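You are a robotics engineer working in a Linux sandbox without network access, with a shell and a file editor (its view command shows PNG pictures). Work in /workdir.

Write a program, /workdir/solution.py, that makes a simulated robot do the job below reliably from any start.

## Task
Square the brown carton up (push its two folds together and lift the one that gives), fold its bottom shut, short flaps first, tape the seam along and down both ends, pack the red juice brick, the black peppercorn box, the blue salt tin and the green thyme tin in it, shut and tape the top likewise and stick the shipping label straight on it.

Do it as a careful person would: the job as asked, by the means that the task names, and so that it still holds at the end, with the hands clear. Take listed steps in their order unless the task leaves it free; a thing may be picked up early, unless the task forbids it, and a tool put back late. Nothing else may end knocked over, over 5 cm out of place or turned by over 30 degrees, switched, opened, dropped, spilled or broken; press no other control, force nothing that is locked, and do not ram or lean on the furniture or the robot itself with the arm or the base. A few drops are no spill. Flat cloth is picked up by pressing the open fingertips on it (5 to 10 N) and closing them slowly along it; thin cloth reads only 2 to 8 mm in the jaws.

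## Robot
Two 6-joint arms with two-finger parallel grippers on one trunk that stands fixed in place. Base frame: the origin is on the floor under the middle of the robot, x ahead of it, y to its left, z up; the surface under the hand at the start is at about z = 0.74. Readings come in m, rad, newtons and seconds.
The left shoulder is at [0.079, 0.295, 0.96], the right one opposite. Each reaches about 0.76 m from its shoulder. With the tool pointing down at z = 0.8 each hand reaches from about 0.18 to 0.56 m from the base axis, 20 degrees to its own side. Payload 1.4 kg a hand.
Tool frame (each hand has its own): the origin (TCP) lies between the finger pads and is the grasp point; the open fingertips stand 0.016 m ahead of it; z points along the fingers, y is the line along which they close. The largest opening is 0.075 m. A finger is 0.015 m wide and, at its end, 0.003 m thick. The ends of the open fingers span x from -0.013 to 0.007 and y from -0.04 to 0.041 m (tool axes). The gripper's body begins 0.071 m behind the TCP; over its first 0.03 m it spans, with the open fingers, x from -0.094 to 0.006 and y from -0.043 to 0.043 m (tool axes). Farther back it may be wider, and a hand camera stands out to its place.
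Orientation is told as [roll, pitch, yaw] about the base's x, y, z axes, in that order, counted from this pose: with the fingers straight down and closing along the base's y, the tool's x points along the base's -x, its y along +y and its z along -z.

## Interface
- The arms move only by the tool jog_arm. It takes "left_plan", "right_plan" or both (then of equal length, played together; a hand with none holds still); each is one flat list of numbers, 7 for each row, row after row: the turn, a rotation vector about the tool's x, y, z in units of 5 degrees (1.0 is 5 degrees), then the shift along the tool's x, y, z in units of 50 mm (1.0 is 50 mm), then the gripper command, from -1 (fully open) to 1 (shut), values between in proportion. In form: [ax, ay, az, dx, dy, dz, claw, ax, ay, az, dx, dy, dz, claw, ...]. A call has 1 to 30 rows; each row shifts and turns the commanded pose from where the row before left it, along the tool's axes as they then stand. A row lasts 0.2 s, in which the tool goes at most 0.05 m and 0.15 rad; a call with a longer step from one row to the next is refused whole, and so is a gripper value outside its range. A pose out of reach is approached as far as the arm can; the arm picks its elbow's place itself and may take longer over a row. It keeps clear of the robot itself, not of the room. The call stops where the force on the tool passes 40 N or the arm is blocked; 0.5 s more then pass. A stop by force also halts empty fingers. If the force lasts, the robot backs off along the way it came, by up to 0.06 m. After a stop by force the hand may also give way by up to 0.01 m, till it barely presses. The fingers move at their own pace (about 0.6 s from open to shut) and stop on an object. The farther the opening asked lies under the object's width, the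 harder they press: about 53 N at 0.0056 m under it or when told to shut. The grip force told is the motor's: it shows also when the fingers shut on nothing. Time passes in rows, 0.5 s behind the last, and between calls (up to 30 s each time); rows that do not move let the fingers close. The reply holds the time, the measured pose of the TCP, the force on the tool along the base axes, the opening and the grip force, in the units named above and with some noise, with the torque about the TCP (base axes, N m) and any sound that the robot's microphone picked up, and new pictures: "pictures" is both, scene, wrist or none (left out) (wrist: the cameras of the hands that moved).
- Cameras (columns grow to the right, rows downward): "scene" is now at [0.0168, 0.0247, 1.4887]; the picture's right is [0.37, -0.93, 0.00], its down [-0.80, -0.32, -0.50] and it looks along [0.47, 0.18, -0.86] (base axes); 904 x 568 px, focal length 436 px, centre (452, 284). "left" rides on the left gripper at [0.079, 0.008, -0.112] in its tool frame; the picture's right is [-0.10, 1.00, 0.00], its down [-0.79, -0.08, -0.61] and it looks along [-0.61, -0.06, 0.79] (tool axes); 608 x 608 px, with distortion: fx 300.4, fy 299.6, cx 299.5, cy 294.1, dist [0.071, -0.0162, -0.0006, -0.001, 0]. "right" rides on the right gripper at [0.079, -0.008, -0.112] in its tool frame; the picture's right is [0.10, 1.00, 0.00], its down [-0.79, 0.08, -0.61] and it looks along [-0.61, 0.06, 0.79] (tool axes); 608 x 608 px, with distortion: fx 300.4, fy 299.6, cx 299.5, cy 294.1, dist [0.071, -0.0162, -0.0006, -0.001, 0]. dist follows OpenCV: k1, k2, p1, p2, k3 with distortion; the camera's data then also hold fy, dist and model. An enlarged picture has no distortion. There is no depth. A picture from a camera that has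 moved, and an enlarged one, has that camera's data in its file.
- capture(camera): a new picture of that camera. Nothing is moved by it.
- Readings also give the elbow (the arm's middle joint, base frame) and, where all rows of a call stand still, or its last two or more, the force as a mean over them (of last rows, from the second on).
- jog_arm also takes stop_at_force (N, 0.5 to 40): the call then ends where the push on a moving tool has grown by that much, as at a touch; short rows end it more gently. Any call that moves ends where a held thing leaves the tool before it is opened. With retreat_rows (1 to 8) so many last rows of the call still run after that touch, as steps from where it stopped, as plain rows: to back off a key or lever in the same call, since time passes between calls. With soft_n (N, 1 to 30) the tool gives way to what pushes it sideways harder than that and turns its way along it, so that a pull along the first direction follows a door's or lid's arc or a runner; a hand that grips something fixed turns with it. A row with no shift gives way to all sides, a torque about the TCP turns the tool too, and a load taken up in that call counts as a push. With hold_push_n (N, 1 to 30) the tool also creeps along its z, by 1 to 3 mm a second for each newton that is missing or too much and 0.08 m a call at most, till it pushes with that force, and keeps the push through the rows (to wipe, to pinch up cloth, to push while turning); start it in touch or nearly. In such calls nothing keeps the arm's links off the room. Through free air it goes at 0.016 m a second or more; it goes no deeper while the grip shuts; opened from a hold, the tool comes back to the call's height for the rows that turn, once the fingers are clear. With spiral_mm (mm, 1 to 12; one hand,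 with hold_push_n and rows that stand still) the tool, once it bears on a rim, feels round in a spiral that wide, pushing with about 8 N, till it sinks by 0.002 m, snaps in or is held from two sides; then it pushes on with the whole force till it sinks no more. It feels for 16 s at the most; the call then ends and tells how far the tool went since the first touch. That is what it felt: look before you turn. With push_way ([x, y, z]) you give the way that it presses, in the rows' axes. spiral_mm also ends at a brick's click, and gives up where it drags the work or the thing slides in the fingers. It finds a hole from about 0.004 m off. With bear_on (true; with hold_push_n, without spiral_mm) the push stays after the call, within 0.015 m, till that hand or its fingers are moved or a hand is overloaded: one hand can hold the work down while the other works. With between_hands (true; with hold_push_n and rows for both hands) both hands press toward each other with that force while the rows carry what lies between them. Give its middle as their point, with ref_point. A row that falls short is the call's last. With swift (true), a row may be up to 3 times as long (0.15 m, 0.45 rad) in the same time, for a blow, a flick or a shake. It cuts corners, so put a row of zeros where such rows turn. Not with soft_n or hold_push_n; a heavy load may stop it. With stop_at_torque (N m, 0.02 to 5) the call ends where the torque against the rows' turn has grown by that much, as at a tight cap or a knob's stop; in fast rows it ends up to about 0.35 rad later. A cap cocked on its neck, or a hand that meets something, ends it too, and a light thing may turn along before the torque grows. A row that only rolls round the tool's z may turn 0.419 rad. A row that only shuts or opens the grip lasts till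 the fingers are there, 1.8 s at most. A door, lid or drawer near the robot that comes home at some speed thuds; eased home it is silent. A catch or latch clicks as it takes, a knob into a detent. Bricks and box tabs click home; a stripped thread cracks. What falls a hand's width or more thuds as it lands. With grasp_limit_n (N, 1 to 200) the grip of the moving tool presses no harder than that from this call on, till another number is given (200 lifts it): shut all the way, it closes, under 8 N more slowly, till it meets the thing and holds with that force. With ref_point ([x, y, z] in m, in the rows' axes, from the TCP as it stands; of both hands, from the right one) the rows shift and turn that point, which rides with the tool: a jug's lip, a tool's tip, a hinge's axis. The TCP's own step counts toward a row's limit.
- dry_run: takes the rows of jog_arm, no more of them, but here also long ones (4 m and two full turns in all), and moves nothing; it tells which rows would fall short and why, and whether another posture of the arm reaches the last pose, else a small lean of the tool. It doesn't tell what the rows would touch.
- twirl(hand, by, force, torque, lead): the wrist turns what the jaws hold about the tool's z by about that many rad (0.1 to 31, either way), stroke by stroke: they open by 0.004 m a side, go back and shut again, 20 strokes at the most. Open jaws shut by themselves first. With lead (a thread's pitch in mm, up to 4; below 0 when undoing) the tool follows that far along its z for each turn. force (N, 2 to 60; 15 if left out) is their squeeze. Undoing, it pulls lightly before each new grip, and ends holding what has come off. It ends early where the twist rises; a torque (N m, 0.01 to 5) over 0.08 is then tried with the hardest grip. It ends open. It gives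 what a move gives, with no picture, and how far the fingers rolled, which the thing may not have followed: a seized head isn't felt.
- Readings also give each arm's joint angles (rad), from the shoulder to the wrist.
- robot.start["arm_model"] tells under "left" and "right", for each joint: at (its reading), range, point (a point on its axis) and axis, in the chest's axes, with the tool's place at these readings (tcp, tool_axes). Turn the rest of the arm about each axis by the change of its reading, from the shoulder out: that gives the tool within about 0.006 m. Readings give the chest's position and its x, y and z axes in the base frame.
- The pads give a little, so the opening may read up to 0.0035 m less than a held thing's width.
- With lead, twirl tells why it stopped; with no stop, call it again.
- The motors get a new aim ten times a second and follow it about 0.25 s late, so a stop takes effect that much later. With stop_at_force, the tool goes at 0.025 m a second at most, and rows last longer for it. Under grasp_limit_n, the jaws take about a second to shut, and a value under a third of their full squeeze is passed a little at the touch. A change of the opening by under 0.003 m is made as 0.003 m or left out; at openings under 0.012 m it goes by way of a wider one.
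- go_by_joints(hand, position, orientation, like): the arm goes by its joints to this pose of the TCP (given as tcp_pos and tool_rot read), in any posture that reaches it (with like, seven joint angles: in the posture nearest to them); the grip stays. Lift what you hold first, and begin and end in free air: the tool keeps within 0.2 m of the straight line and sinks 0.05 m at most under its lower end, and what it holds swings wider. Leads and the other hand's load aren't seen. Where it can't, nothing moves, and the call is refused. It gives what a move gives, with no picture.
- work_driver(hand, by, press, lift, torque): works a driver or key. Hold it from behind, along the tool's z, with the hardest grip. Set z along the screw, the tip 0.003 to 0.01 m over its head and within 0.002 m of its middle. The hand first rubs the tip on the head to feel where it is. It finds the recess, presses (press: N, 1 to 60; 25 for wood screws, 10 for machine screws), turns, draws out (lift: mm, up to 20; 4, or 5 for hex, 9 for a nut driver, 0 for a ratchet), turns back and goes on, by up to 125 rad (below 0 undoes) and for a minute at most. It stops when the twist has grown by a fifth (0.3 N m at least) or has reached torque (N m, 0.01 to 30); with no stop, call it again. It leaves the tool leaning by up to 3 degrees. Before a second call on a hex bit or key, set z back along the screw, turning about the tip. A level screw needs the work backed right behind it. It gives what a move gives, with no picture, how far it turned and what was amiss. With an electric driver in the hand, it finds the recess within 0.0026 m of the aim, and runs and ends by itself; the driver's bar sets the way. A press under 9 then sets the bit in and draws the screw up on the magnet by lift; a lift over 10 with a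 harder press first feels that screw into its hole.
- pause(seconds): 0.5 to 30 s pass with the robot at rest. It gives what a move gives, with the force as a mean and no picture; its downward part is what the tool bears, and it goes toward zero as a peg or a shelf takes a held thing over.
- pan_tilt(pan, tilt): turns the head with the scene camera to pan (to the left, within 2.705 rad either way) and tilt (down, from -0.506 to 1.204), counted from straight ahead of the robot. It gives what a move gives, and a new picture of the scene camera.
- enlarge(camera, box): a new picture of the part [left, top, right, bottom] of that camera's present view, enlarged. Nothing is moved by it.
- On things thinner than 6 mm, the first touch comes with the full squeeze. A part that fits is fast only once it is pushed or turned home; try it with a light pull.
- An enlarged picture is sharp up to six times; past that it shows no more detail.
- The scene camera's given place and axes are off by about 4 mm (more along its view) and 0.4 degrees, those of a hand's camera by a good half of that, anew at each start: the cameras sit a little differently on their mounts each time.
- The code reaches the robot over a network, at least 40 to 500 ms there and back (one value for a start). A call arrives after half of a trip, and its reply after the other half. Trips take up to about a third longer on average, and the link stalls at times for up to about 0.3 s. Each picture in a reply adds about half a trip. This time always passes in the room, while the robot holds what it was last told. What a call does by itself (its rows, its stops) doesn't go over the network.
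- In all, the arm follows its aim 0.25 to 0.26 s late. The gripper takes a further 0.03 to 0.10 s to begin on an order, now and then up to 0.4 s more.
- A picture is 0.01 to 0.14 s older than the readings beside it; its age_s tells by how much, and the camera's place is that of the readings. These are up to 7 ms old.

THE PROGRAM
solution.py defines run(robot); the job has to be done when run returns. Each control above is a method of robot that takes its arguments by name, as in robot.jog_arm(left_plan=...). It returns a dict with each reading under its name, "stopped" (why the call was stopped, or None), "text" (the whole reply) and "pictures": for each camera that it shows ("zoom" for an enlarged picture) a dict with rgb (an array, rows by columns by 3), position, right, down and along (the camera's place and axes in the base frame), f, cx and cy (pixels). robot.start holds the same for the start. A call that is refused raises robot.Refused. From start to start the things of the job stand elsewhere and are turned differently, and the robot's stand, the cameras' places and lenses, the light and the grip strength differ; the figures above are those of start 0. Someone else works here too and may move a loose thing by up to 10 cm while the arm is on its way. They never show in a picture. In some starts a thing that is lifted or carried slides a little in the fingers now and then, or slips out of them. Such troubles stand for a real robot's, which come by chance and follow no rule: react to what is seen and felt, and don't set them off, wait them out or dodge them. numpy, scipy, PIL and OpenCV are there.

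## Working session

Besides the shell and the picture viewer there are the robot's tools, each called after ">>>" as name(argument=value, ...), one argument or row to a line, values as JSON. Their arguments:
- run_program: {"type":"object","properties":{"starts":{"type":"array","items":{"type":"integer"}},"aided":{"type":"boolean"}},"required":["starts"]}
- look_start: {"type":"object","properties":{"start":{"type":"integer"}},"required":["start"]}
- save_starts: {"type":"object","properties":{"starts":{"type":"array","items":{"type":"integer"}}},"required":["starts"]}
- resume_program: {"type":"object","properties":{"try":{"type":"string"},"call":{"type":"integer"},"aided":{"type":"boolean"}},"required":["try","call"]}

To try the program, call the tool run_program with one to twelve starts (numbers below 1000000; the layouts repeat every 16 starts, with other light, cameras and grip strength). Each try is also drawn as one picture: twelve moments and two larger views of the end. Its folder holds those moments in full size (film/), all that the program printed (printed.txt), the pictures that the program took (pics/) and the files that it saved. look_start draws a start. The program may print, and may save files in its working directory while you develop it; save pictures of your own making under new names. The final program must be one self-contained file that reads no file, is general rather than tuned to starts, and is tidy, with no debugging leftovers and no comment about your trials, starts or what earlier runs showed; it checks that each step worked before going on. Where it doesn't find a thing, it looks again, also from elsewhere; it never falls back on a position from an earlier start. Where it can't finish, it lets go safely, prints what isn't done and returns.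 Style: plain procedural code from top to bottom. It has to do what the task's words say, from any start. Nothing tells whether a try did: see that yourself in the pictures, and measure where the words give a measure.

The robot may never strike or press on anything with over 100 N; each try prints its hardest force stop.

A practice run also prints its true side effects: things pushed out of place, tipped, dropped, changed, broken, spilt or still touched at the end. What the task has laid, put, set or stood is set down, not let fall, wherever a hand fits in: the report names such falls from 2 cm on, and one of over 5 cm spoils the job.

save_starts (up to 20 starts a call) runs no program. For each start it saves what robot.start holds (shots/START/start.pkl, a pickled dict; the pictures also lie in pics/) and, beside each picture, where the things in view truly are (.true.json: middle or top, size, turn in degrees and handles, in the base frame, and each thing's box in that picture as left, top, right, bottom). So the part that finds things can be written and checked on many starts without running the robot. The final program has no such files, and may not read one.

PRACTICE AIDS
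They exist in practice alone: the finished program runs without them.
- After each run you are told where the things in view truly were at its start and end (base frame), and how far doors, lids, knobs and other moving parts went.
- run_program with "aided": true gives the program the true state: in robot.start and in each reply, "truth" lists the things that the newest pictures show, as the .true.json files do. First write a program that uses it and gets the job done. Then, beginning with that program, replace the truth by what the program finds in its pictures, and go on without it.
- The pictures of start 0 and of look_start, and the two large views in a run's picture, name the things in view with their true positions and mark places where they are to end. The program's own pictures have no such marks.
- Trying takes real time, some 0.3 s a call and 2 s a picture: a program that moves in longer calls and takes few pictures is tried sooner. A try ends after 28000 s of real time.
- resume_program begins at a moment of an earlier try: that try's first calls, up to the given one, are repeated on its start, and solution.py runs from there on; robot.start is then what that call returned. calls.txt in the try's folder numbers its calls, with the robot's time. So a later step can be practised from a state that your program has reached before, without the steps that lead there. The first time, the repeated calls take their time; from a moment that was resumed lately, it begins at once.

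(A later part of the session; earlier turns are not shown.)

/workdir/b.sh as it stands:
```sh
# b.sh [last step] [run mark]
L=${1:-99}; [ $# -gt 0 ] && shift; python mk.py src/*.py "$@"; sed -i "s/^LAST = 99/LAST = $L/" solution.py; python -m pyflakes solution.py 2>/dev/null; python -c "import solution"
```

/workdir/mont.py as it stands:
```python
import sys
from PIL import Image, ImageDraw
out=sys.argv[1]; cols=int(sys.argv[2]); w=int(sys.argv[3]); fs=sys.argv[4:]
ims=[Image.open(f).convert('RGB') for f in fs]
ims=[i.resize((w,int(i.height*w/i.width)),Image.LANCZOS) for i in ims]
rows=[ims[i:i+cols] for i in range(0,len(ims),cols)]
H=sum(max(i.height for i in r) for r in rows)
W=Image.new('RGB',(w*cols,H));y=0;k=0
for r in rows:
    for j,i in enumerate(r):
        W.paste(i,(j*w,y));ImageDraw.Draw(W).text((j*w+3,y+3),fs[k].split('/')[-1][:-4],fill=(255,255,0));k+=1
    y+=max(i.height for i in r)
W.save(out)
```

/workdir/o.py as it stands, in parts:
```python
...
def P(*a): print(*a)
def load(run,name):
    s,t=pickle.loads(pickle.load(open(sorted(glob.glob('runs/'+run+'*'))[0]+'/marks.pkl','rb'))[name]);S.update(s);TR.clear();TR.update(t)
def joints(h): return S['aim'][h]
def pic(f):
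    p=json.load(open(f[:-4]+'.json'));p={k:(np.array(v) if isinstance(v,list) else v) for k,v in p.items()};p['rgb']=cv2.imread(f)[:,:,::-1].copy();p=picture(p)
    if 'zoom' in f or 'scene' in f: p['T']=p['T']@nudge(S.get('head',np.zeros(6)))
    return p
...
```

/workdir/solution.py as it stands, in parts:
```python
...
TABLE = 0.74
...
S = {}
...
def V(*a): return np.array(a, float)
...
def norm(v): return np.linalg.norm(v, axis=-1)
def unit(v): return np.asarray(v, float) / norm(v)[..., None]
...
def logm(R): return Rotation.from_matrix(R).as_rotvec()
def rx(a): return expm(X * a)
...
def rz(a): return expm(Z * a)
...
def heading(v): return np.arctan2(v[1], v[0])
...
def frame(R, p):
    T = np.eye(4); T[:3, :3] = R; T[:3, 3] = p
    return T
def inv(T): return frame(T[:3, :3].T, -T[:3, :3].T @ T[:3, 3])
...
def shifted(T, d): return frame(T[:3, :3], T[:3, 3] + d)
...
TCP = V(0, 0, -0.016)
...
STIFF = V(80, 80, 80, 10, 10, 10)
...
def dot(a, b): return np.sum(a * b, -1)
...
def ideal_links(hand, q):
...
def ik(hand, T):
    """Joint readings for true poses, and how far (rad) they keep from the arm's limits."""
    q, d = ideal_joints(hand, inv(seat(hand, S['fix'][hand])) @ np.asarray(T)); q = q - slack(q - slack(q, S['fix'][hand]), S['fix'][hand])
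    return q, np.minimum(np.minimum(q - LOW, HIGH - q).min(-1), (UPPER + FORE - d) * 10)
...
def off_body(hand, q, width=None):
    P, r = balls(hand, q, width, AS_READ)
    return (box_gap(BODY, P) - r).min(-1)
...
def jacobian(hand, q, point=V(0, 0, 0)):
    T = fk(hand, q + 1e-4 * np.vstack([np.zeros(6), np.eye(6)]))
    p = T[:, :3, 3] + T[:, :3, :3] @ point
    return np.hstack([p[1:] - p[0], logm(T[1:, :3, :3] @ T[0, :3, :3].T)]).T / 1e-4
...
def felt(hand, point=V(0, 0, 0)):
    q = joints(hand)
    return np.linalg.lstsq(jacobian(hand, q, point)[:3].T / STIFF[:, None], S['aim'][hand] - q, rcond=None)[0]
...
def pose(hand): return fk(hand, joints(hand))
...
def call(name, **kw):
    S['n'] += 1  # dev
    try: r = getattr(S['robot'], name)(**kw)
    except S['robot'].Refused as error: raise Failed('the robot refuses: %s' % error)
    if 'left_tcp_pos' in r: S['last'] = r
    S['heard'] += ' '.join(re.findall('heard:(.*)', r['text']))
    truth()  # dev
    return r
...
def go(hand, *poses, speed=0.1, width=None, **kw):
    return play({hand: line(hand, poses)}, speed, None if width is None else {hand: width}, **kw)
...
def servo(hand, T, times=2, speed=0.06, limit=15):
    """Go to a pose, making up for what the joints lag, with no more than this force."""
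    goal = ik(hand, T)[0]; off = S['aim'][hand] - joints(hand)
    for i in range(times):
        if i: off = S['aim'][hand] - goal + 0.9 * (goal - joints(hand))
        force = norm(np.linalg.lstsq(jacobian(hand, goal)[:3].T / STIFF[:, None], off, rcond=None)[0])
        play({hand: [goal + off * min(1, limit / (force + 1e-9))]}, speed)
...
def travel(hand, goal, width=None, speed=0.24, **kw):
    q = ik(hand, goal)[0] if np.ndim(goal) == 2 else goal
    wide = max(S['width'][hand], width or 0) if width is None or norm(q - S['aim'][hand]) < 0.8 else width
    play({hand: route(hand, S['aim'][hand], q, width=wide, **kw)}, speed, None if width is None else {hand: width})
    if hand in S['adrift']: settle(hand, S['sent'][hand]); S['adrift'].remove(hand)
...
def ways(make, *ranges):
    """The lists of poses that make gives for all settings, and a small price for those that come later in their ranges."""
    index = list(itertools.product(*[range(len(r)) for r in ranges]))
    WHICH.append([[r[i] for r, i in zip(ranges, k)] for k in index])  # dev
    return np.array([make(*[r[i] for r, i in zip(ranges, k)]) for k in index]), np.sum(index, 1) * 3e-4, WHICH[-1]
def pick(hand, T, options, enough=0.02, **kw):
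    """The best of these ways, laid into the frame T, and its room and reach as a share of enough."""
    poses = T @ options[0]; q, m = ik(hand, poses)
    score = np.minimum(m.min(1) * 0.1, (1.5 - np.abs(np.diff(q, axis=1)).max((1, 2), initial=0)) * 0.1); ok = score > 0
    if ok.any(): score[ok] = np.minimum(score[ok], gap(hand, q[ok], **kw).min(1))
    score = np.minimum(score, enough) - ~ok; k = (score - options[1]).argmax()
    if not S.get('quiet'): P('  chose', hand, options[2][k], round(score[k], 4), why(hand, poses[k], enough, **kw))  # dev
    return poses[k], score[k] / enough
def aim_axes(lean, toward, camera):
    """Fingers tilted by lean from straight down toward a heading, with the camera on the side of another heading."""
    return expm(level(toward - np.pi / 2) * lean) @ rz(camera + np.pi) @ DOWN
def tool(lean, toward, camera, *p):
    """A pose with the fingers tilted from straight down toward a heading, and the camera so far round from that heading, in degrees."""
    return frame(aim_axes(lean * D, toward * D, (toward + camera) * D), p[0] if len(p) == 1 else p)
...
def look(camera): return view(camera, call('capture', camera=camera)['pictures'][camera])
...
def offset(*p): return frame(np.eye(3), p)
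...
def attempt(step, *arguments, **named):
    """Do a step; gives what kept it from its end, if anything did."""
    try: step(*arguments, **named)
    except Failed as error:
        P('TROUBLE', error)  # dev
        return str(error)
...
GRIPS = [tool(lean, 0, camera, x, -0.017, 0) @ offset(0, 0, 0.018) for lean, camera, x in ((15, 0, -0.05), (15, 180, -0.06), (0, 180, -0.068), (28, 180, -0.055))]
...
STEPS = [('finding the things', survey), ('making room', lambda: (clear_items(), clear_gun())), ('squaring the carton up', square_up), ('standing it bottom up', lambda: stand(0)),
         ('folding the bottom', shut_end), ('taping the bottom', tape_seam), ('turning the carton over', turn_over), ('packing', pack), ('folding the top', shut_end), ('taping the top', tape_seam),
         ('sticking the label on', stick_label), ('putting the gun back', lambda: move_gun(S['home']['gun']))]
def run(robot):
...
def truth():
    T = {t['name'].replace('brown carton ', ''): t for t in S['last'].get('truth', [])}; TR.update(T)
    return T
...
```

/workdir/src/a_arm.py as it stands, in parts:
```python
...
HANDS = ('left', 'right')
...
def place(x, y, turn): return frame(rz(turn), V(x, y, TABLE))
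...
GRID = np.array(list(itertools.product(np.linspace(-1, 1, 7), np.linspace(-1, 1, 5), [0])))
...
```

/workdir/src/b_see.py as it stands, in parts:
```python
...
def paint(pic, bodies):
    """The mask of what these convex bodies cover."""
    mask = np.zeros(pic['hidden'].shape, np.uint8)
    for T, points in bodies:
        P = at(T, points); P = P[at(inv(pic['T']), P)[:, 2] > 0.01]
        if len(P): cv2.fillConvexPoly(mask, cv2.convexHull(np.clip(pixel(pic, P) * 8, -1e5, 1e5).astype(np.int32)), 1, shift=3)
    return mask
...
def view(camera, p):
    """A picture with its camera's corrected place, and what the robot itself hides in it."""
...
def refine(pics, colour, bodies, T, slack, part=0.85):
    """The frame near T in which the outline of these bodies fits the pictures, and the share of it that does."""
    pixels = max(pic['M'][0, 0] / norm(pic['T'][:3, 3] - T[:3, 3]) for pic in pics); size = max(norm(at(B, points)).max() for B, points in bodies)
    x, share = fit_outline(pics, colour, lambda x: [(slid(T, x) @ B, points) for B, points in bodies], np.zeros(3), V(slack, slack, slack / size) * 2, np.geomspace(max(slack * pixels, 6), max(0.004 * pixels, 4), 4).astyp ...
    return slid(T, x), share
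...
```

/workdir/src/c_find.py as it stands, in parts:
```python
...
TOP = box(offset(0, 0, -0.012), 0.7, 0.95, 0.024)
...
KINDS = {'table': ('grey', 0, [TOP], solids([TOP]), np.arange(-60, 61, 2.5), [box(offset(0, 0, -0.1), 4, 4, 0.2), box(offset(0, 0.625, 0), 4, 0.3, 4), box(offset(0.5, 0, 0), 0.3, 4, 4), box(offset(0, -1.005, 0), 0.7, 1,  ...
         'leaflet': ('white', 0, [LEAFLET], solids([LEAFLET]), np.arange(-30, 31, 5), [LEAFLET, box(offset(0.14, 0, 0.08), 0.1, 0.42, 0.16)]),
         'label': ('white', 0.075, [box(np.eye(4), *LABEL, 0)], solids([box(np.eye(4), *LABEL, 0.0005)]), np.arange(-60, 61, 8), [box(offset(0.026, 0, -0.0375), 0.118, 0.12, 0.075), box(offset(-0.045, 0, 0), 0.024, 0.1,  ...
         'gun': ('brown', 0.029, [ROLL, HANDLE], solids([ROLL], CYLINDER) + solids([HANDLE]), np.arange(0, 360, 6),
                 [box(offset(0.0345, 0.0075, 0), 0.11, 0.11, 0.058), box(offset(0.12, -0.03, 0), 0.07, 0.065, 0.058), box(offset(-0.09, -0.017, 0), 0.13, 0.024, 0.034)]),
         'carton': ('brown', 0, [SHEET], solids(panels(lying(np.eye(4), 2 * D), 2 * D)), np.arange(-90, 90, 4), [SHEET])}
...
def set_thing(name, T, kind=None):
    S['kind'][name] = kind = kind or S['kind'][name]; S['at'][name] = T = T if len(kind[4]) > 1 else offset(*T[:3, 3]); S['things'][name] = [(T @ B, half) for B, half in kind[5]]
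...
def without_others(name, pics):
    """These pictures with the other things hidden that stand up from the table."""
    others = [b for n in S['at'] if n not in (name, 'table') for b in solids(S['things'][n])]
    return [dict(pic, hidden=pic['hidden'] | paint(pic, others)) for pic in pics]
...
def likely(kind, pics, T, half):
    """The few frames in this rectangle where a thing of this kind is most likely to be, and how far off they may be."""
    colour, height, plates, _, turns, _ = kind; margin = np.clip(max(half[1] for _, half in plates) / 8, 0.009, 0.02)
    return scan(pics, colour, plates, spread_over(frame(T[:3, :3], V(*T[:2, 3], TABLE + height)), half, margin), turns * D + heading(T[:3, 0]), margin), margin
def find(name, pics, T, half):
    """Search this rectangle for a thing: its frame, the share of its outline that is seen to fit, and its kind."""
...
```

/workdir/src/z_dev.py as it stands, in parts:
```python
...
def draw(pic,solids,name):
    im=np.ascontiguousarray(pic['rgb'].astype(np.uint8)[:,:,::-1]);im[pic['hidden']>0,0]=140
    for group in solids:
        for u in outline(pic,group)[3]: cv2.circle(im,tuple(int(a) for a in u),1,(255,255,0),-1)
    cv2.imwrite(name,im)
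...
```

```bash
cd /workdir && cat mk.py && cat > p1.py <<'E'
def pushing_way(name, step, hand):
    G, half = S['things'][name][0]; u = unit(step); F = frame(rz(heading(u)), V(*G[:2, 3], TABLE) - u * dot(np.abs(u @ G[:3, :3]), half)); far = norm(step)
    stops = (-0.02, 0.09, 0), (-0.02, 0, 0), (0, 0, 0), (far / 2, 0, far / 2), (far, 0, far), (far - 0.02, 0, far), (far - 0.02, 0.09, far)
    moving = [(np.array([shifted(T, u * s[2]) for s in stops]), h) for T, h in S['things'][name]]
    def way(pitch, roll, camera, z): return [frame(rx(roll * D) @ aim_axes(pitch * D, 0, camera * D), (x - 0.006, 0, z + up)) for x, up, _ in stops]
    return pick(hand, F, ways(way, (55, 45, 30, 15, 0, -10, -20), (0, 12, -12, 24, -24), (0, 180), (0.015, 0.03, 0.05)), 0.004, width=0.07, skip=[name], touch=['carton'], tips=20, carton=moving)
def probe():
    u = -S['at']['label'][:3, 1]; W, r = pushing_way('label', 0.03 * u, 'right'); P('rating', r)
    travel('right', W[0], 0.07); go('right', W[1]); servo('right', W[1], limit=5); go('right', W[2])
    def tell(tag):
        look('scene'); t = truth().get('shipping label'); P('  >>', tag, t and (t['centre'], t['yaw']), np.round(S['aim']['right'] - joints('right'), 2), np.round(felt('right'), 1), S['last']['right_ft_force'])
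    for d in np.arange(0.02, 0.2, 0.015):
        q = ik('right', W[2])[0]; J = jacobian('right', q)[:3]; dq = J.T @ u / STIFF; dq = dq / norm(J @ dq) * d
        bad = attempt(play, {'right': [q + dq]}, 0.04); tell('%.3f' % d)
        if bad: break
    attempt(settle, 'right', ik('right', W[1])[0]); attempt(go, 'right', W[2])
    for k in range(3):
        r = call('jog_arm', right_plan=[0, 0, 0, 0, 0, 0, 1 - 0.07 / 0.0375] * 20, hold_push_n=14, push_way=(pose('right')[:3, :3].T @ u).tolist(), bear_on=True); P(r['text'][-500:]); tell('hold')
STEPS[1] = ('probe', probe)
E
python - <<'E'
import subprocess
subprocess.run('sh b.sh 1 111_start89 s1',shell=True)
s=open('solution.py').read(); open('solution.py','w').write(s+'\n'+open('p1.py').read())
E
grep MARK runs/111_start89/log.txt; cat > x36.py <<'E'
from o import *
load('111_start89','s1'); exec(open('p1.py').read())
u = -S['at']['label'][:3, 1]
for st in (0.03*u,0.12*u): print(pushing_way('label', st, 'right')[1])
print(pushing_way('label', 0.03*S['at']['label'][:3, 0], 'left')[1])
E
python x36.py
```

```text
import sys,pickle,base64,zlib,glob
files=[a for a in sys.argv[1:] if a.endswith('.py')];rest=[a for a in sys.argv[1:] if not a.endswith('.py')]
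src=''.join(open(f).read() for f in files)
if rest:
    d=glob.glob('runs/'+rest[0]+'*')[0];m=pickle.load(open(d+'/marks.pkl','rb'))[rest[1]]
    src+='\nSTATE=%r\n'%((rest[1],base64.b64encode(zlib.compress(m))),);print(d,'call',pickle.loads(m)[0]['n'])
open('solution.py','w').write(src)
runs/111_start89 call 104
MARK s1 104
  chose right [-20, 12, 0, 0.05] 0.004 {}
1.0
  chose right [-20, 12, 0, 0.05] 0.004 {}
1.0
  chose left [45, 0, 180, 0.015] 0.004 {}
1.0
```

>>> resume_program(
  try="111_start89",
  call=104,
  aided=true,
)

```text
start 89: the program ran to its end; ended at 190 s after 25 calls; force stops 0; side effects: none; picture: runs/112_start89/film.png
truly, at the start (base frame, m): brown carton middle [0.251, -0.18, 0.742], turned -135.0 degrees; red juice brick middle [0.53, 0.056, 0.758], turned -106.0 degrees; brown carton inside top [0.218, -0.147, 0.818], turned -135.0 degrees; black peppercorn box middle [0.285, 0.013, 0.755], turned 167.0 degrees; blue salt tin middle [0.408, 0.167, 0.76], turned 38.0 degrees; green thyme tin middle [0.431, -0.234, 0.759], turned 127.0 degrees; shipping label middle [0.495, -0.142, 0.815], turned -135.0 degrees; brown carton left bottom flap middle [0.21, -0.097, 0.748], turned to 0.0 degrees (shut 90.0, open 0.0); brown carton front top flap middle [0.316, -0.245, 0.742], turned to 0.0 degrees (shut 90.0, open 0.0); brown carton left top flap middle [0.334, -0.221, 0.748], turned to 0.0 degrees (shut 90.0, open 0.0); brown carton back top flap middle [0.21, -0.351, 0.751], turned to 0.0 degrees (shut 90.0, open 0.0); brown carton front bottom flap middle [0.186, -0.116, 0.742], turned to 0.0 degrees (shut 90.0, open 0.0); brown carton left wall middle [0.272, -0.159, 0.748], turned to 2.0 degrees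 (shut 90.0, open 0.0); brown carton back wall middle [0.145, -0.286, 0.751], turned to 178.0 degrees (shut 90.0, open 0.0); leaflet middle [0.455, -0.533, 0.873], turned -135.0 degrees; label feeder middle [0.513, -0.16, 0.777], turned -135.0 degrees
truly, at the end (base frame, m): brown carton middle [0.251, -0.18, 0.742], turned -135.0 degrees; red juice brick middle [0.53, 0.056, 0.758], turned -106.0 degrees; brown carton inside top [0.218, -0.147, 0.818], turned -135.0 degrees; black peppercorn box middle [0.285, 0.013, 0.755], turned 167.0 degrees; blue salt tin middle [0.408, 0.167, 0.76], turned 38.0 degrees; green thyme tin middle [0.431, -0.234, 0.759], turned 127.0 degrees; shipping label middle [0.473, -0.155, 0.815], turned -122.0 degrees; brown carton left top flap middle [0.334, -0.221, 0.748], turned to 0.0 degrees (shut 90.0, open 0.0); brown carton front top flap middle [0.316, -0.245, 0.742], turned to 0.0 degrees (shut 90.0, open 0.0); label feeder middle [0.495, -0.169, 0.777], turned -122.0 degrees; brown carton left wall middle [0.272, -0.159, 0.748], turned to 2.0 degrees (shut 90.0, open 0.0); brown carton back top flap middle [0.21, -0.351, 0.751], turned to 0.0 degrees (shut 90.0, open 0.0); brown carton left bottom flap middle [0.21, -0.097, 0.748], turned to 0.0 degrees (shut 90.0, open 0.0); brown carton back wall middle [0.145, -0.286, 0.751], turned to 178.0 degrees (shut 90.0, open 0.0); brown carton front bottom flap middle [0.186, -0.116, 0.742], turned to 0.0 degrees (shut 90.0, open 0.0); leaflet middle [0.455, -0.533, 0.873], turned -135.0 degrees
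truly, parts that move: brown carton left bottom flap turns from 90 (shut) to 0 (open) degrees: 0 at the start, 0 to 0 on the way, 0 at the end; brown carton front top flap turns from 90 (shut) to 0 (open) degrees: 0 at the start, 0 to 0 on the way, 0 at the end; brown carton left top flap turns from 90 (shut) to 0 (open) degrees: 0 at the start, 0 to 0 on the way, 0 at the end; brown carton back top flap turns from 90 (shut) to 0 (open) degrees: 0 at the start, 0 to 0 on the way, 0 at the end; brown carton front bottom flap turns from 90 (shut) to 0 (open) degrees: 0 at the start, 0 to 0 on the way, 0 at the end; brown carton left wall turns from 90 (shut) to 0 (open) degrees: 2 at the start, 2 to 2 on the way, 2 at the end; brown carton back wall turns from 90 (shut) to 0 (open) degrees: 178 at the start, 178 to 178 on the way, 178 at the end; brown carton back bottom flap turns from 90 (shut) to 0 (open) degrees: 0 at the start, 0 to 0 on the way, 0 at the end
```

```bash
cd /workdir && d=$(ls -d runs/112*); grep -v '^#' $d/log.txt | cut -c1-260 | head -70
```

```text
BEGIN probe 104 157
  chose right [-20, 12, 0, 0.05] 0.004 {}
rating 1.0
  >> 0.020 ([0.495, -0.142, 0.815], -135.0) [-0.01 -0.01  0.02  0.1  -0.02 -0.01] [-4.3 -2.6  2.9] [1.9, 3.4, -3.0]
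  >> 0.035 ([0.495, -0.142, 0.815], -135.0) [-0.02 -0.    0.01  0.14 -0.03 -0.01] [-5.6 -3.8  2.8] [15.2, 9.6, -2.2]
  >> 0.050 ([0.494, -0.142, 0.815], -135.0) [-0.02 -0.    0.02  0.18 -0.04 -0.02] [-6.5 -4.8  2.7] [7.5, 5.3, -0.6]
  >> 0.065 ([0.493, -0.142, 0.815], -134.0) [-0.03  0.    0.03  0.21 -0.05 -0.03] [-7.1 -5.9  1.9] [16.0, 11.6, -2.2]
  >> 0.080 ([0.491, -0.144, 0.815], -132.0) [-0.03  0.01  0.04  0.22 -0.06 -0.04] [-6.8 -6.6  0.5] [11.5, 9.6, -0.8]
!! stopped in row 2 (right hand): the arm was blocked (hand on something outside); the commanded pose is now the measured one (array([ 0.37,  0.95,  1.21,  0.84, -0.1 , -0.39]), array([ 0.37,  0.96,  1.22,  0.88, -0.11, -0.39]), array([ 0.4 ,  0.93,  1.19,  0.
   ft [0.2, -0.2, -0.2] [-3.6, -1.0, -0.9]
TROUBLE stopped in row 2 (right hand): the arm was blocked (hand on something outside); the commanded pose is now the measured one
  >> 0.095 ([0.489, -0.145, 0.815], -132.0) [0. 0. 0. 0. 0. 0.] [0. 0. 0.] [-3.6, -1.0, -0.9]
sync right [ 0.3 -0.5 -1.3] 174.0 t: 174.0
left_tcp_pos: [0.2209, 0.3246, 1.2337]
left_tool_rot: [-0.007, -1.145, 0.162]
left_ft_force: [-0.2, -0.4, 0.0]
left_moment: [0.02, 0.0, -0.01
, 11.2, -2.0]
right_mean force: [13.03, 9.95, -3.22]
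right_still pressing with: 14
right_moment: [-0.1, -0.08, -0.34]
right_opening: 0.0702
right_finger_force: 0.5
right_joint angles: [0.374, 0.688, 0.0, 1.604, 0.264, 1.517, -0.421]
right_elbow: [0.235, -0.2319, 1.1641]
right joints allow a turn about the tool's z of: [2.618, -1.571]
chest position: [0.0002, 0.0002, 0.9601]
chest axes: [[1.0, 0.0, -0.0001], [0.0, 1.0, -0.0002], [0.0001, 0.0002, 1.0]]
head pan, tilt: [-0.319, 1.0]
stops so far: 1
  >> hold ([0.481, -0.149, 0.815], -127.0) [ 0.02  0.25 -0.42  0.36 -0.08  0.03] [-7.9 -6.8 -5.4] [10.5, 11.2, -2.0]
ft_force: [5.3, 3.5, 3.2]
right_mean force: [10.38, 9.24, 0.0]
right_still pressing with: 14
right_moment: [0.27, -0.01, -0.07]
right_opening: 0.07
right_finger_force: 0.2
right_joint angles: [0.293, 0.461, 0.0, 1.901, 0.22, 1.515, -0.489]
right_elbow: [0.1921, -0.2599, 1.196]
right joints allow a turn about the tool's z of: [2.618, -1.571]
chest position: [0.0001, 0.0001, 0.9601]
chest axes: [[1.0, 0.0, 0.0], [0.0, 1.0, -0.0001], [0.0, 0.0001, 1.0]]
head pan, tilt: [-0.319, 1.0]
stops so far: 1
  >> hold ([0.473, -0.155, 0.815], -122.0) [ 0.1   0.47 -0.72  0.41 -0.09  0.1 ] [ -1.1  -3.7 -22.2] [5.3, 3.5, 3.2]
]
right_ft_force: [3.0, 1.9, -1.8]
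right_mean force: [6.84, 3.95, -0.03]
right_still pressing with: 14
right_moment: [0.03, -0.07, -0.06]
right_opening: 0.07
right_finger_force: 0.1
right_joint angles: [0.157, 0.22, 0.0, 2.251, 0.272, 1.499, -0.611]
right_elbow: [0.137, -0.288, 1.2181]
right joints allow a turn about the tool's z of: [2.793, -1.396]
chest position: [0.0001, -0.0, 0.9601]
chest axes: [[1.0, 0.0, 0.0], [0.0, 1.0, 0.0], [0.0, 0.0, 1.0]]
head pan, tilt: [-0.319, 1.0]
stops so far: 1
  >> hold ([0.473, -0.155, 0.815], -122.0) [ 0.24  0.71 -1.07  0.35 -0.1   0.22] [ -3.8  -1.9 -13.5] [3.0, 1.9, -1.8]
MARK s2 129
DONE
```

```bash
cd /workdir && cat > p2.py <<'E'
def probe():
    G = S['at']['gun']; travel('right', shifted(G @ GRIPS[2], V(0, -0.06, 0.08)), 0.045); A = ideal_links('right', S['sent']['right'])[0] @ frame(np.eye(3), TCP)
    for lean, cam, x in ((0, 180, -0.068), (-12, 180, -0.065), (-20, 180, -0.07), (15, 180, -0.06), (15, 0, -0.05), (28, 0, -0.05)):
        g = tool(lean, 0, cam, x, -0.017, 0) @ offset(0, 0, 0.018); row = []
        for dy in (-0.06, -0.045, -0.03, -0.02, -0.01, 0, 0.01, 0.02):
            q, m = ik('right', shifted(G @ g, dy * Y)); T = ideal_links('right', q)[0] @ frame(np.eye(3), TCP); s = inv(A) @ T
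            r = call('dry_run', right_plan=[*(logm(s[:3, :3]) / (5 * D)), *(s[:3, 3] / 0.05), -0.2]); t = r['text']
            row.append('%.3f/%.1f:%s' % (off_body('right', q, 0.045), m, 'BODY' if 'body' in t else 'short' if 'short' in t and 'No row' not in t else 'ok'))
        P(lean, cam, x, *row); P('    ', t[:330].replace('\n', ' '))
STEPS[1] = ('probe', probe)
E
sh b.sh 1 111_start89 s1; cat p2.py >> solution.py
```

```text
runs/111_start89 call 104
```

>>> resume_program(
  try="111_start89",
  call=104,
)

```text
start 89: the program ran to its end; ended at 168 s after 49 calls; force stops 0; side effects: none; picture: runs/113_start89/film.png
truly, at the start (base frame, m): brown carton middle [0.251, -0.18, 0.742], turned -135.0 degrees; red juice brick middle [0.53, 0.056, 0.758], turned -106.0 degrees; brown carton inside top [0.218, -0.147, 0.818], turned -135.0 degrees; black peppercorn box middle [0.285, 0.013, 0.755], turned 167.0 degrees; blue salt tin middle [0.408, 0.167, 0.76], turned 38.0 degrees; green thyme tin middle [0.431, -0.234, 0.759], turned 127.0 degrees; shipping label middle [0.495, -0.142, 0.815], turned -135.0 degrees; brown carton left bottom flap middle [0.21, -0.097, 0.748], turned to 0.0 degrees (shut 90.0, open 0.0); brown carton front top flap middle [0.316, -0.245, 0.742], turned to 0.0 degrees (shut 90.0, open 0.0); brown carton left top flap middle [0.334, -0.221, 0.748], turned to 0.0 degrees (shut 90.0, open 0.0); brown carton back top flap middle [0.21, -0.351, 0.751], turned to 0.0 degrees (shut 90.0, open 0.0); brown carton front bottom flap middle [0.186, -0.116, 0.742], turned to 0.0 degrees (shut 90.0, open 0.0); brown carton left wall middle [0.272, -0.159, 0.748], turned to 2.0 degrees (shut 90.0, open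 0.0); brown carton back wall middle [0.145, -0.286, 0.751], turned to 178.0 degrees (shut 90.0, open 0.0); leaflet middle [0.455, -0.533, 0.873], turned -135.0 degrees; label feeder middle [0.513, -0.16, 0.777], turned -135.0 degrees
truly, at the end (base frame, m): brown carton middle [0.251, -0.18, 0.742], turned -135.0 degrees; red juice brick middle [0.53, 0.056, 0.758], turned -106.0 degrees; brown carton inside top [0.218, -0.147, 0.818], turned -135.0 degrees; black peppercorn box middle [0.285, 0.013, 0.755], turned 167.0 degrees; blue salt tin middle [0.408, 0.167, 0.76], turned 38.0 degrees; green thyme tin middle [0.431, -0.234, 0.759], turned 127.0 degrees; shipping label middle [0.495, -0.142, 0.815], turned -135.0 degrees; red tape gun middle [0.016, -0.484, 0.769], turned -35.0 degrees; black vinegar pot middle [-0.12, -0.615, 0.76], turned 45.0 degrees; blue thyme pot middle [-0.173, -0.562, 0.76], turned 45.0 degrees; purple shallot pot middle [-0.226, -0.509, 0.76], turned 45.0 degrees; white salt pot middle [-0.173, -0.668, 0.76], turned 45.0 degrees; red juice pot middle [-0.226, -0.615, 0.76], turned 45.0 degrees; yellow butter pot middle [-0.12, -0.721, 0.76], turned 45.0 degrees; brown carton right top flap middle [0.185, -0.369, 0.744], turned to -0.0 degrees (shut 90.0, open 0.0); brown carton back wall middle [0.145, -0.286, 0.751], turned to 178.0 degrees (shut 90.0, open 0.0)
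truly, parts that move: brown carton left bottom flap turns from 90 (shut) to 0 (open) degrees: 0 at the start, 0 to 0 on the way, 0 at the end; brown carton front top flap turns from 90 (shut) to 0 (open) degrees: 0 at the start, 0 to 0 on the way, 0 at the end; brown carton left top flap turns from 90 (shut) to 0 (open) degrees: 0 at the start, 0 to 0 on the way, 0 at the end; brown carton back top flap turns from 90 (shut) to 0 (open) degrees: 0 at the start, 0 to 0 on the way, 0 at the end; brown carton front bottom flap turns from 90 (shut) to 0 (open) degrees: 0 at the start, 0 to 0 on the way, 0 at the end; brown carton left wall turns from 90 (shut) to 0 (open) degrees: 2 at the start, 2 to 2 on the way, 2 at the end; brown carton back wall turns from 90 (shut) to 0 (open) degrees: 178 at the start, 178 to 178 on the way, 178 at the end; brown carton right top flap turns from 90 (shut) to 0 (open) degrees: -0 at the start, -0 to -0 on the way, -0 at the end
```

```bash
cd /workdir && d=$(ls -d runs/113*); grep -v '^#' $d/log.txt | cut -c1-360 | head -30
```

```text
BEGIN probe 104 157
0 180 -0.068 0.007/0.7:ok -0.008/0.6:ok -0.021/0.5:ok -0.021/0.5:ok -0.021/0.5:BODY -0.023/0.4:BODY -0.033/0.4:BODY -0.043/0.3:BODY
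     right hand would fall short: row 1 (row 1: the arm would meet the robot's body; short by 0.049 m and 0.0 rad; no clear posture reaches the last pose from here)
-12 180 -0.065 0.026/0.7:ok 0.012/0.7:ok -0.001/0.6:ok -0.006/0.6:ok -0.006/0.5:ok -0.015/0.5:BODY -0.025/0.4:BODY -0.035/0.4:BODY
     right hand would fall short: row 1 (row 1: the arm would meet the robot's body; short by 0.044 m and 0.087 rad; no clear posture reaches the last pose from here)
-20 180 -0.07 0.036/0.8:ok 0.022/0.7:ok 0.010/0.6:ok 0.004/0.6:ok -0.004/0.6:ok -0.014/0.5:BODY -0.024/0.5:BODY -0.034/0.4:BODY
     right hand would fall short: row 1 (row 1: the arm would meet the robot's body; short by 0.044 m and 0.14 rad; no clear posture reaches the last pose from here)
15 180 -0.06 -0.004/0.6:ok -0.019/0.6:ok -0.034/0.5:ok -0.044/0.5:ok -0.047/0.4:BODY -0.047/0.4:BODY -0.047/0.4:BODY -0.047/0.3:BODY
     right hand would fall short: row 1 (row 1: the arm would meet the robot's body; short by 0.047 m and 0.105 rad; no clear posture reaches the last pose from here)
15 0 -0.05 -0.006/0.3:ok -0.021/0.2:short -0.036/0.2:short -0.046/0.2:short -0.056/0.1:short -0.066/0.1:short -0.075/0.1:short -0.084/0.0:short
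     right hand would fall short: row 1 (row 1: joint 6 at its end (1 is at the shoulder); short by 0.077 m and 2.321 rad; no clear posture reaches the last pose from here)
28 0 -0.05 -0.012/0.2:short -0.027/0.1:short -0.042/0.1:short -0.053/0.0:short -0.063/-0.0:short -0.069/-0.0:short -0.077/-0.1:short -0.078/-0.1:short
     right hand would fall short: row 1 (row 1: joint 6 at its end (1 is at the shoulder); short by 0.076 m and 2.304 rad; no clear posture reaches the last pose from here)
MARK s2 153
DONE
```

```bash
cd /workdir && cp -r src old/src_113 && sed -n 1,24p runs/111_start82/calls.txt | cut -c1-110; python mont.py m.png 3 530 runs/111_start82/pics/01[567]_scene.png; cat mock.py | head -60; cat mm.sh
```

```text
1 2.5 s jog_arm
2 4.8 s jog_arm
3 6.5 s pan_tilt
4 8.7 s pan_tilt
5 10.5 s pan_tilt
6 13.5 s pan_tilt
7 13.9 s enlarge
8 15.8 s pan_tilt
9 16.2 s enlarge
10 18.1 s pan_tilt
11 18.5 s enlarge
12 20.4 s pan_tilt
13 20.8 s enlarge
14 22.7 s pan_tilt
15 24.5 s pan_tilt
16 26.6 s pan_tilt
17 28.4 s pan_tilt
18 31.6 s enlarge
19 35.5 s jog_arm
20 35.8 s capture
21 39.1 s jog_arm
22 39.4 s capture
23 41.6 s jog_arm
24 41.9 s capture
# mock.py run mark [last]: run the job from a mark with a perfect robot and no pictures
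import sys,pickle,glob,re,time,numpy as np
from scipy.spatial.transform import Rotation as Rot
src=''.join(open(f).read() for f in sorted(glob.glob('src/*.py')))
src=re.sub(r"(?m)^( +)if (?!min\(r\[1\]).*: raise Failed\(.*$",r'\1pass',src)
G={'__name__':'sol'};exec(compile(src,'sol','exec'),G);S=G['S'];open('/tmp/mock_src.py','w').write(src)
s,t=pickle.loads(pickle.load(open(glob.glob('runs/'+sys.argv[1]+'*')[0]+'/marks.pkl','rb'))[sys.argv[2]]);S.update(s);S['taped']=s['taped'] if np.ndim(s.get('taped')) else np.array([s['step']>5,s['step']>9]);G['TR'].update(t)
V=len(sys.argv)>4;T0=[time.time()]
def P(*a):
    l=' '.join(map(str,a))
    if l.startswith('  chose'):
        if not V: return
    elif not re.match(('BEGIN|'*V+'TROUBLE|FAILED|UNREACH|DONE|  (opening|gun spot|move|tip|spot|item)'),l): return
    print(l.replace('np.float64','')[:170]+(' [%.0fs]'%(time.time()-T0[0]) if l[0] in 'BD' else ''),flush=True)
class Mock:
    class Refused(Exception): pass
    def __getattr__(self,n):
        def f(**kw):
            for h in ('left','right'):
                if h+'_plan' in kw:
                    rows=np.reshape(kw[h+'_plan'],(-1,7));assert np.linalg.norm(rows[:,:3],axis=1).max()*5*np.pi/180<=0.15 and np.linalg.norm(rows[:,3:6],axis=1).max()<=1,rows
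            return dict(S['last'],t=S['last']['t']+1)
        return f
S['last']={'left_joint angles':[],'right_joint angles':[],'t':0,'text':'','stopped':None,'left_tcp_pos':0,'left_opening':0.003,'right_opening':0.003};S['robot']=Mock()
G['TRUE']={h:S['aim'][h] for h in S['aim']}
def bear(hand,T,force=0,point=0): return list(G['ik'](hand,np.reshape(T,(-1,4,4)))[0])
def measure(skew=1,flaps=1,hands=G['HANDS']):
    G['park'](*hands);S.pop('before',None);return True
def roll(H,into,step,goal,tilt,hold):
    p=G['roller'](H);w=G['unit'](step);p=p+w*(goal-p@w);G['press_roller'](H,p,tilt(p),0*w,hold);S['heard']+='rip'*9
nop=lambda *a,**k:True
G.update(refine=lambda pics,c,b,T,*a:(T,1),P=P,joints=lambda h:S['aim'][h],bear=bear,measure=measure,roll=roll,**dict.fromkeys('locate check watch look close_up loc show gun lab mark label_lies report versus turn_head'.split(),nop),begin=nop,restore=lambda:S['step'],LAST=int(sys.argv[3]) if len(sys.argv)>3 else 99)
best0=G['best']
def best(*rated):
    r=[round(float(x[1]),1) for x in rated]
    if min(r)<0.5: print('   low',sys._getframe(1).f_code.co_name,r)
    return best0(*rated)
G['best']=best
G['opening']=lambda h:0.02
G['run'](S['robot'])
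# mm.sh mark last run... : mock runs, two at a time, one line each
m=$1; l=$2; shift; shift
printf '%s\n' "$@" | OMP_NUM_THREADS=1 OPENBLAS_NUM_THREADS=1 xargs -P2 -I{} sh -c "python mock.py {} $m $l > /tmp/mock_{}.txt 2>&1"
for r in "$@"; do echo "$r: $(sed 's/  */ /g; s/\[ /[/g; s/ \]/]/g' /tmp/mock_$r.txt | grep -v ^Stopped | tr '\n' '|' | cut -c1-${W:-900})"; done
```

View /workdir/m.png

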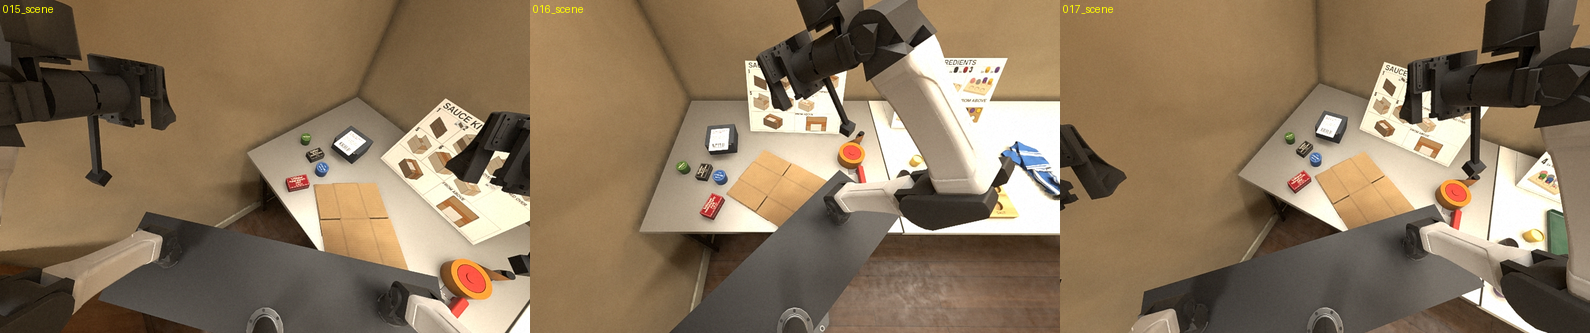

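```bash
cd /workdir && cat > x37.py <<'E'
from o import *
opening=lambda h:0.075
def scene(f):
    p=json.load(open(f[:-4]+'.json'));p={k:(np.array(v) if isinstance(v,list) else v) for k,v in p.items()};p['rgb']=cv2.imread(f)[:,:,::-1].copy()
    return view('scene',p)
for run in ('111_start82','111_start89','107_start81','107_start84'):
    load(run,'s1'); was=S['at']['leaflet']; S['aim']={h:V(0,-0.55,1.5,1.25,0,0) for h in HANDS}
    S['at']={k:S['at'][k] for k in ('table','carton')}; set_thing('carton',S['at']['carton'])
    pics=[scene('runs/%s/pics/%03d_scene.png'%(run,k)) for k in (15,16,17)]
    pics=without_others('leaflet',pics); kind=KINDS['leaflet']
    frames,margin=likely(kind,pics,S['at']['table'],TOP[1]-0.03)
    print(run,np.round(was[:2,3],3))
    for G in frames[:2]:
        for dx in (0,-0.06,-0.12,0.06):
            print('  ',np.round(G[:2,3],3),dx,*[(np.round(T[:2,3],3),round(heading(T[:3,0])/D),round(s,2)) for T,s in [refine(pics,kind[0],kind[3],G@offset(dx,0,0),sl*margin) for sl in (1.3,2.2)]])
E
python x37.py | sed 's/np.float64//g; s/array//g'
```

```text
Traceback (most recent call last):
  File "/workdir/x37.py", line 9, in <module>
    pics=[scene('runs/%s/pics/%03d_scene.png'%(run,k)) for k in (15,16,17)]
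          ~~~~~^^^^^^^^^^^^^^^^^^^^^^^^^^^^^^^^^^^^^^^
  File "/workdir/x37.py", line 5, in scene
    return view('scene',p)
  File "src/b_see.py", line 38, in view
    P, r = balls(hand, joints(hand), opening(hand)); n = 2 * len(FINGER) if hand == camera else None
                                     ~~~~~~~^^^^^^
  File "src/a_arm.py", line 150, in opening
    def opening(hand): return S['last'][hand + '_opening']
                              ~^^^^^^^^
KeyError: 'last'
```

```bash
cd /workdir && cat >> o.py <<'E'
def opening(h): return S['width'][h]
def scene(f):
    p=json.load(open(f[:-4]+'.json'));p={k:(np.array(v) if isinstance(v,list) else v) for k,v in p.items()};p['rgb']=cv2.imread(f)[:,:,::-1].copy()
    return view('scene',p)
E
sed -i '2,5d' x37.py; python x37.py | sed 's/np.float64//g; s/array//g'
```

```text
111_start82 [ 0.567 -0.581]
   [ 0.191 -0.204] 0 (([ 0.197, -0.209]), -25, (0.18)) (([ 0.198, -0.209]), -25, (0.18))
   [ 0.191 -0.204] -0.06 (([ 0.143, -0.177]), -24, (0.08)) (([ 0.145, -0.178]), -23, (0.09))
   [ 0.191 -0.204] -0.12 (([ 0.08 , -0.149]), -25, (0.12)) (([ 0.072, -0.153]), -24, (0.13))
   [ 0.191 -0.204] 0.06 (([ 0.239, -0.241]), -21, (0.08)) (([ 0.237, -0.223]), -31, (0.12))
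   [ 0.546 -0.585] 0 (([ 0.567, -0.582]), -46, (0.45)) (([ 0.568, -0.582]), -47, (0.44))
   [ 0.546 -0.585] -0.06 (([ 0.478, -0.514]), -47, (0.79)) (([ 0.478, -0.514]), -47, (0.8))
   [ 0.546 -0.585] -0.12 (([ 0.478, -0.514]), -47, (0.8)) (([ 0.478, -0.514]), -47, (0.79))
   [ 0.546 -0.585] 0.06 (([ 0.568, -0.582]), -47, (0.44)) (([ 0.568, -0.582]), -47, (0.44))
111_start89 [ 0.392 -0.467]
   [ 0.411 -0.467] 0 (([ 0.392, -0.467]), -45, (0.79)) (([ 0.392, -0.467]), -45, (0.79))
   [ 0.411 -0.467] -0.06 (([ 0.37 , -0.462]), -38, (0.3)) (([ 0.392, -0.467]), -45, (0.79))
   [ 0.411 -0.467] -0.12 (([ 0.341, -0.368]), -49, (0.13)) (([ 0.367, -0.355]), -67, (0.15))
   [ 0.411 -0.467] 0.06 (([ 0.449, -0.51 ]), -44, (0.41)) (([ 0.473, -0.529]), -44, (0.44))
   [ 0.482 -0.538] 0 (([ 0.474, -0.529]), -44, (0.43)) (([ 0.474, -0.529]), -44, (0.43))
   [ 0.482 -0.538] -0.06 (([ 0.449, -0.51 ]), -44, (0.41)) (([ 0.449, -0.51 ]), -45, (0.41))
   [ 0.482 -0.538] -0.12 (([ 0.392, -0.467]), -45, (0.79)) (([ 0.392, -0.467]), -45, (0.79))
   [ 0.482 -0.538] 0.06 (([ 0.555, -0.592]), -45, (0.21)) (([ 0.573, -0.599]), -47, (0.25))
107_start81 [ 0.66  -0.132]
   [ 0.686 -0.137] 0 (([ 0.66 , -0.132]), 9, (0.93)) (([ 0.66 , -0.132]), 9, (0.93))
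   [ 0.686 -0.137] -0.06 (([ 0.636, -0.138]), 12, (0.4)) (([ 0.66 , -0.132]), 9, (0.93))
   [ 0.686 -0.137] -0.12 (([ 0.568, -0.138]), 6, (0.17)) (([ 0.569, -0.138]), 6, (0.17))
   [ 0.686 -0.137] 0.06 (([ 0.765, -0.118]), 10, (0.26)) (([ 0.765, -0.118]), 10, (0.27))
   [ 0.586 -0.137] 0 (([ 0.624, -0.14 ]), 14, (0.35)) (([ 0.631, -0.14 ]), 13, (0.37))
   [ 0.586 -0.137] -0.06 (([ 0.534, -0.163]), 19, (0.15)) (([ 0.525, -0.16 ]), 17, (0.13))
   [ 0.586 -0.137] -0.12 (([ 0.482, -0.167]), 15, (0.13)) (([ 0.484, -0.168]), 16, (0.12))
   [ 0.586 -0.137] 0.06 (([ 0.66 , -0.132]), 9, (0.93)) (([ 0.66 , -0.132]), 9, (0.93))
107_start84 [ 0.749 -0.099]
   [ 0.779 -0.097] 0 (([ 0.749, -0.099]), -6, (0.93)) (([ 0.749, -0.099]), -6, (0.93))
   [ 0.779 -0.097] -0.06 (([ 0.749, -0.099]), -6, (0.93)) (([ 0.749, -0.099]), -6, (0.93))
   [ 0.779 -0.097] -0.12 (([ 0.673, -0.067]), -18, (0.15)) (([ 0.68 , -0.061]), -19, (0.16))
   [ 0.779 -0.097] 0.06 (([ 0.834, -0.127]), -6, (0.28)) (([ 0.834, -0.127]), -6, (0.28))
   [ 0.659 -0.057] 0 (([ 0.672, -0.072]), -19, (0.15)) (([ 0.682, -0.066]), -19, (0.13))
   [ 0.659 -0.057] -0.06 (([ 0.607, -0.026]), -29, (0.17)) (([ 0.608, -0.026]), -30, (0.17))
   [ 0.659 -0.057] -0.12 (([ 0.567, -0.014]), -17, (0.17)) (([ 0.568, -0.017]), -15, (0.19))
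   [ 0.659 -0.057] 0.06 (([ 0.741, -0.092]), -11, (0.43)) (([ 0.749, -0.099]), -6, (0.93))
```

```bash
cd /workdir && cat > x38.py <<'E'
from o import *
load('111_start89','s1'); S['at'].pop('gun')
fs=[]
for run,k in (('88',107),('88',111),('89',107),('89',111)):
    p=pic('runs/111_start%s/pics/%d_right.png'%(run,k)); p['hidden'][int(294+0.42*300):]=1
    for T, half in S['things']['plate']: p['hidden'] |= paint(p, [(T, GRID * (half + 0.004) + z * half * Z) for z in (-1, 1)])
    p['hidden'][:5] = p['hidden'][-5:] = p['hidden'][:, :5] = p['hidden'][:, -5:] = 1
    G,share,kind=find('gun',[p],place(0.02,-0.485,0),V(0.08,0.08)); print(run,k,np.round(G[:3,3],3),round(heading(G[:3,0])/D),round(share,2))
    draw(p,[[(G@B,q) for B,q in kind[3]]],'g%s_%d.jpg'%(run,k)); fs.append('g%s_%d.jpg'%(run,k))
import os; os.system('python mont.py m.png 4 400 '+' '.join(fs))
E
python x38.py
```

```text
88 107 [ 0.023 -0.489  0.769] -33 0.79
88 111 [ 0.024 -0.491  0.769] -33 0.69
89 107 [ 0.023 -0.483  0.769] -36 0.84
89 111 [ 0.021 -0.489  0.769] -36 0.81
```

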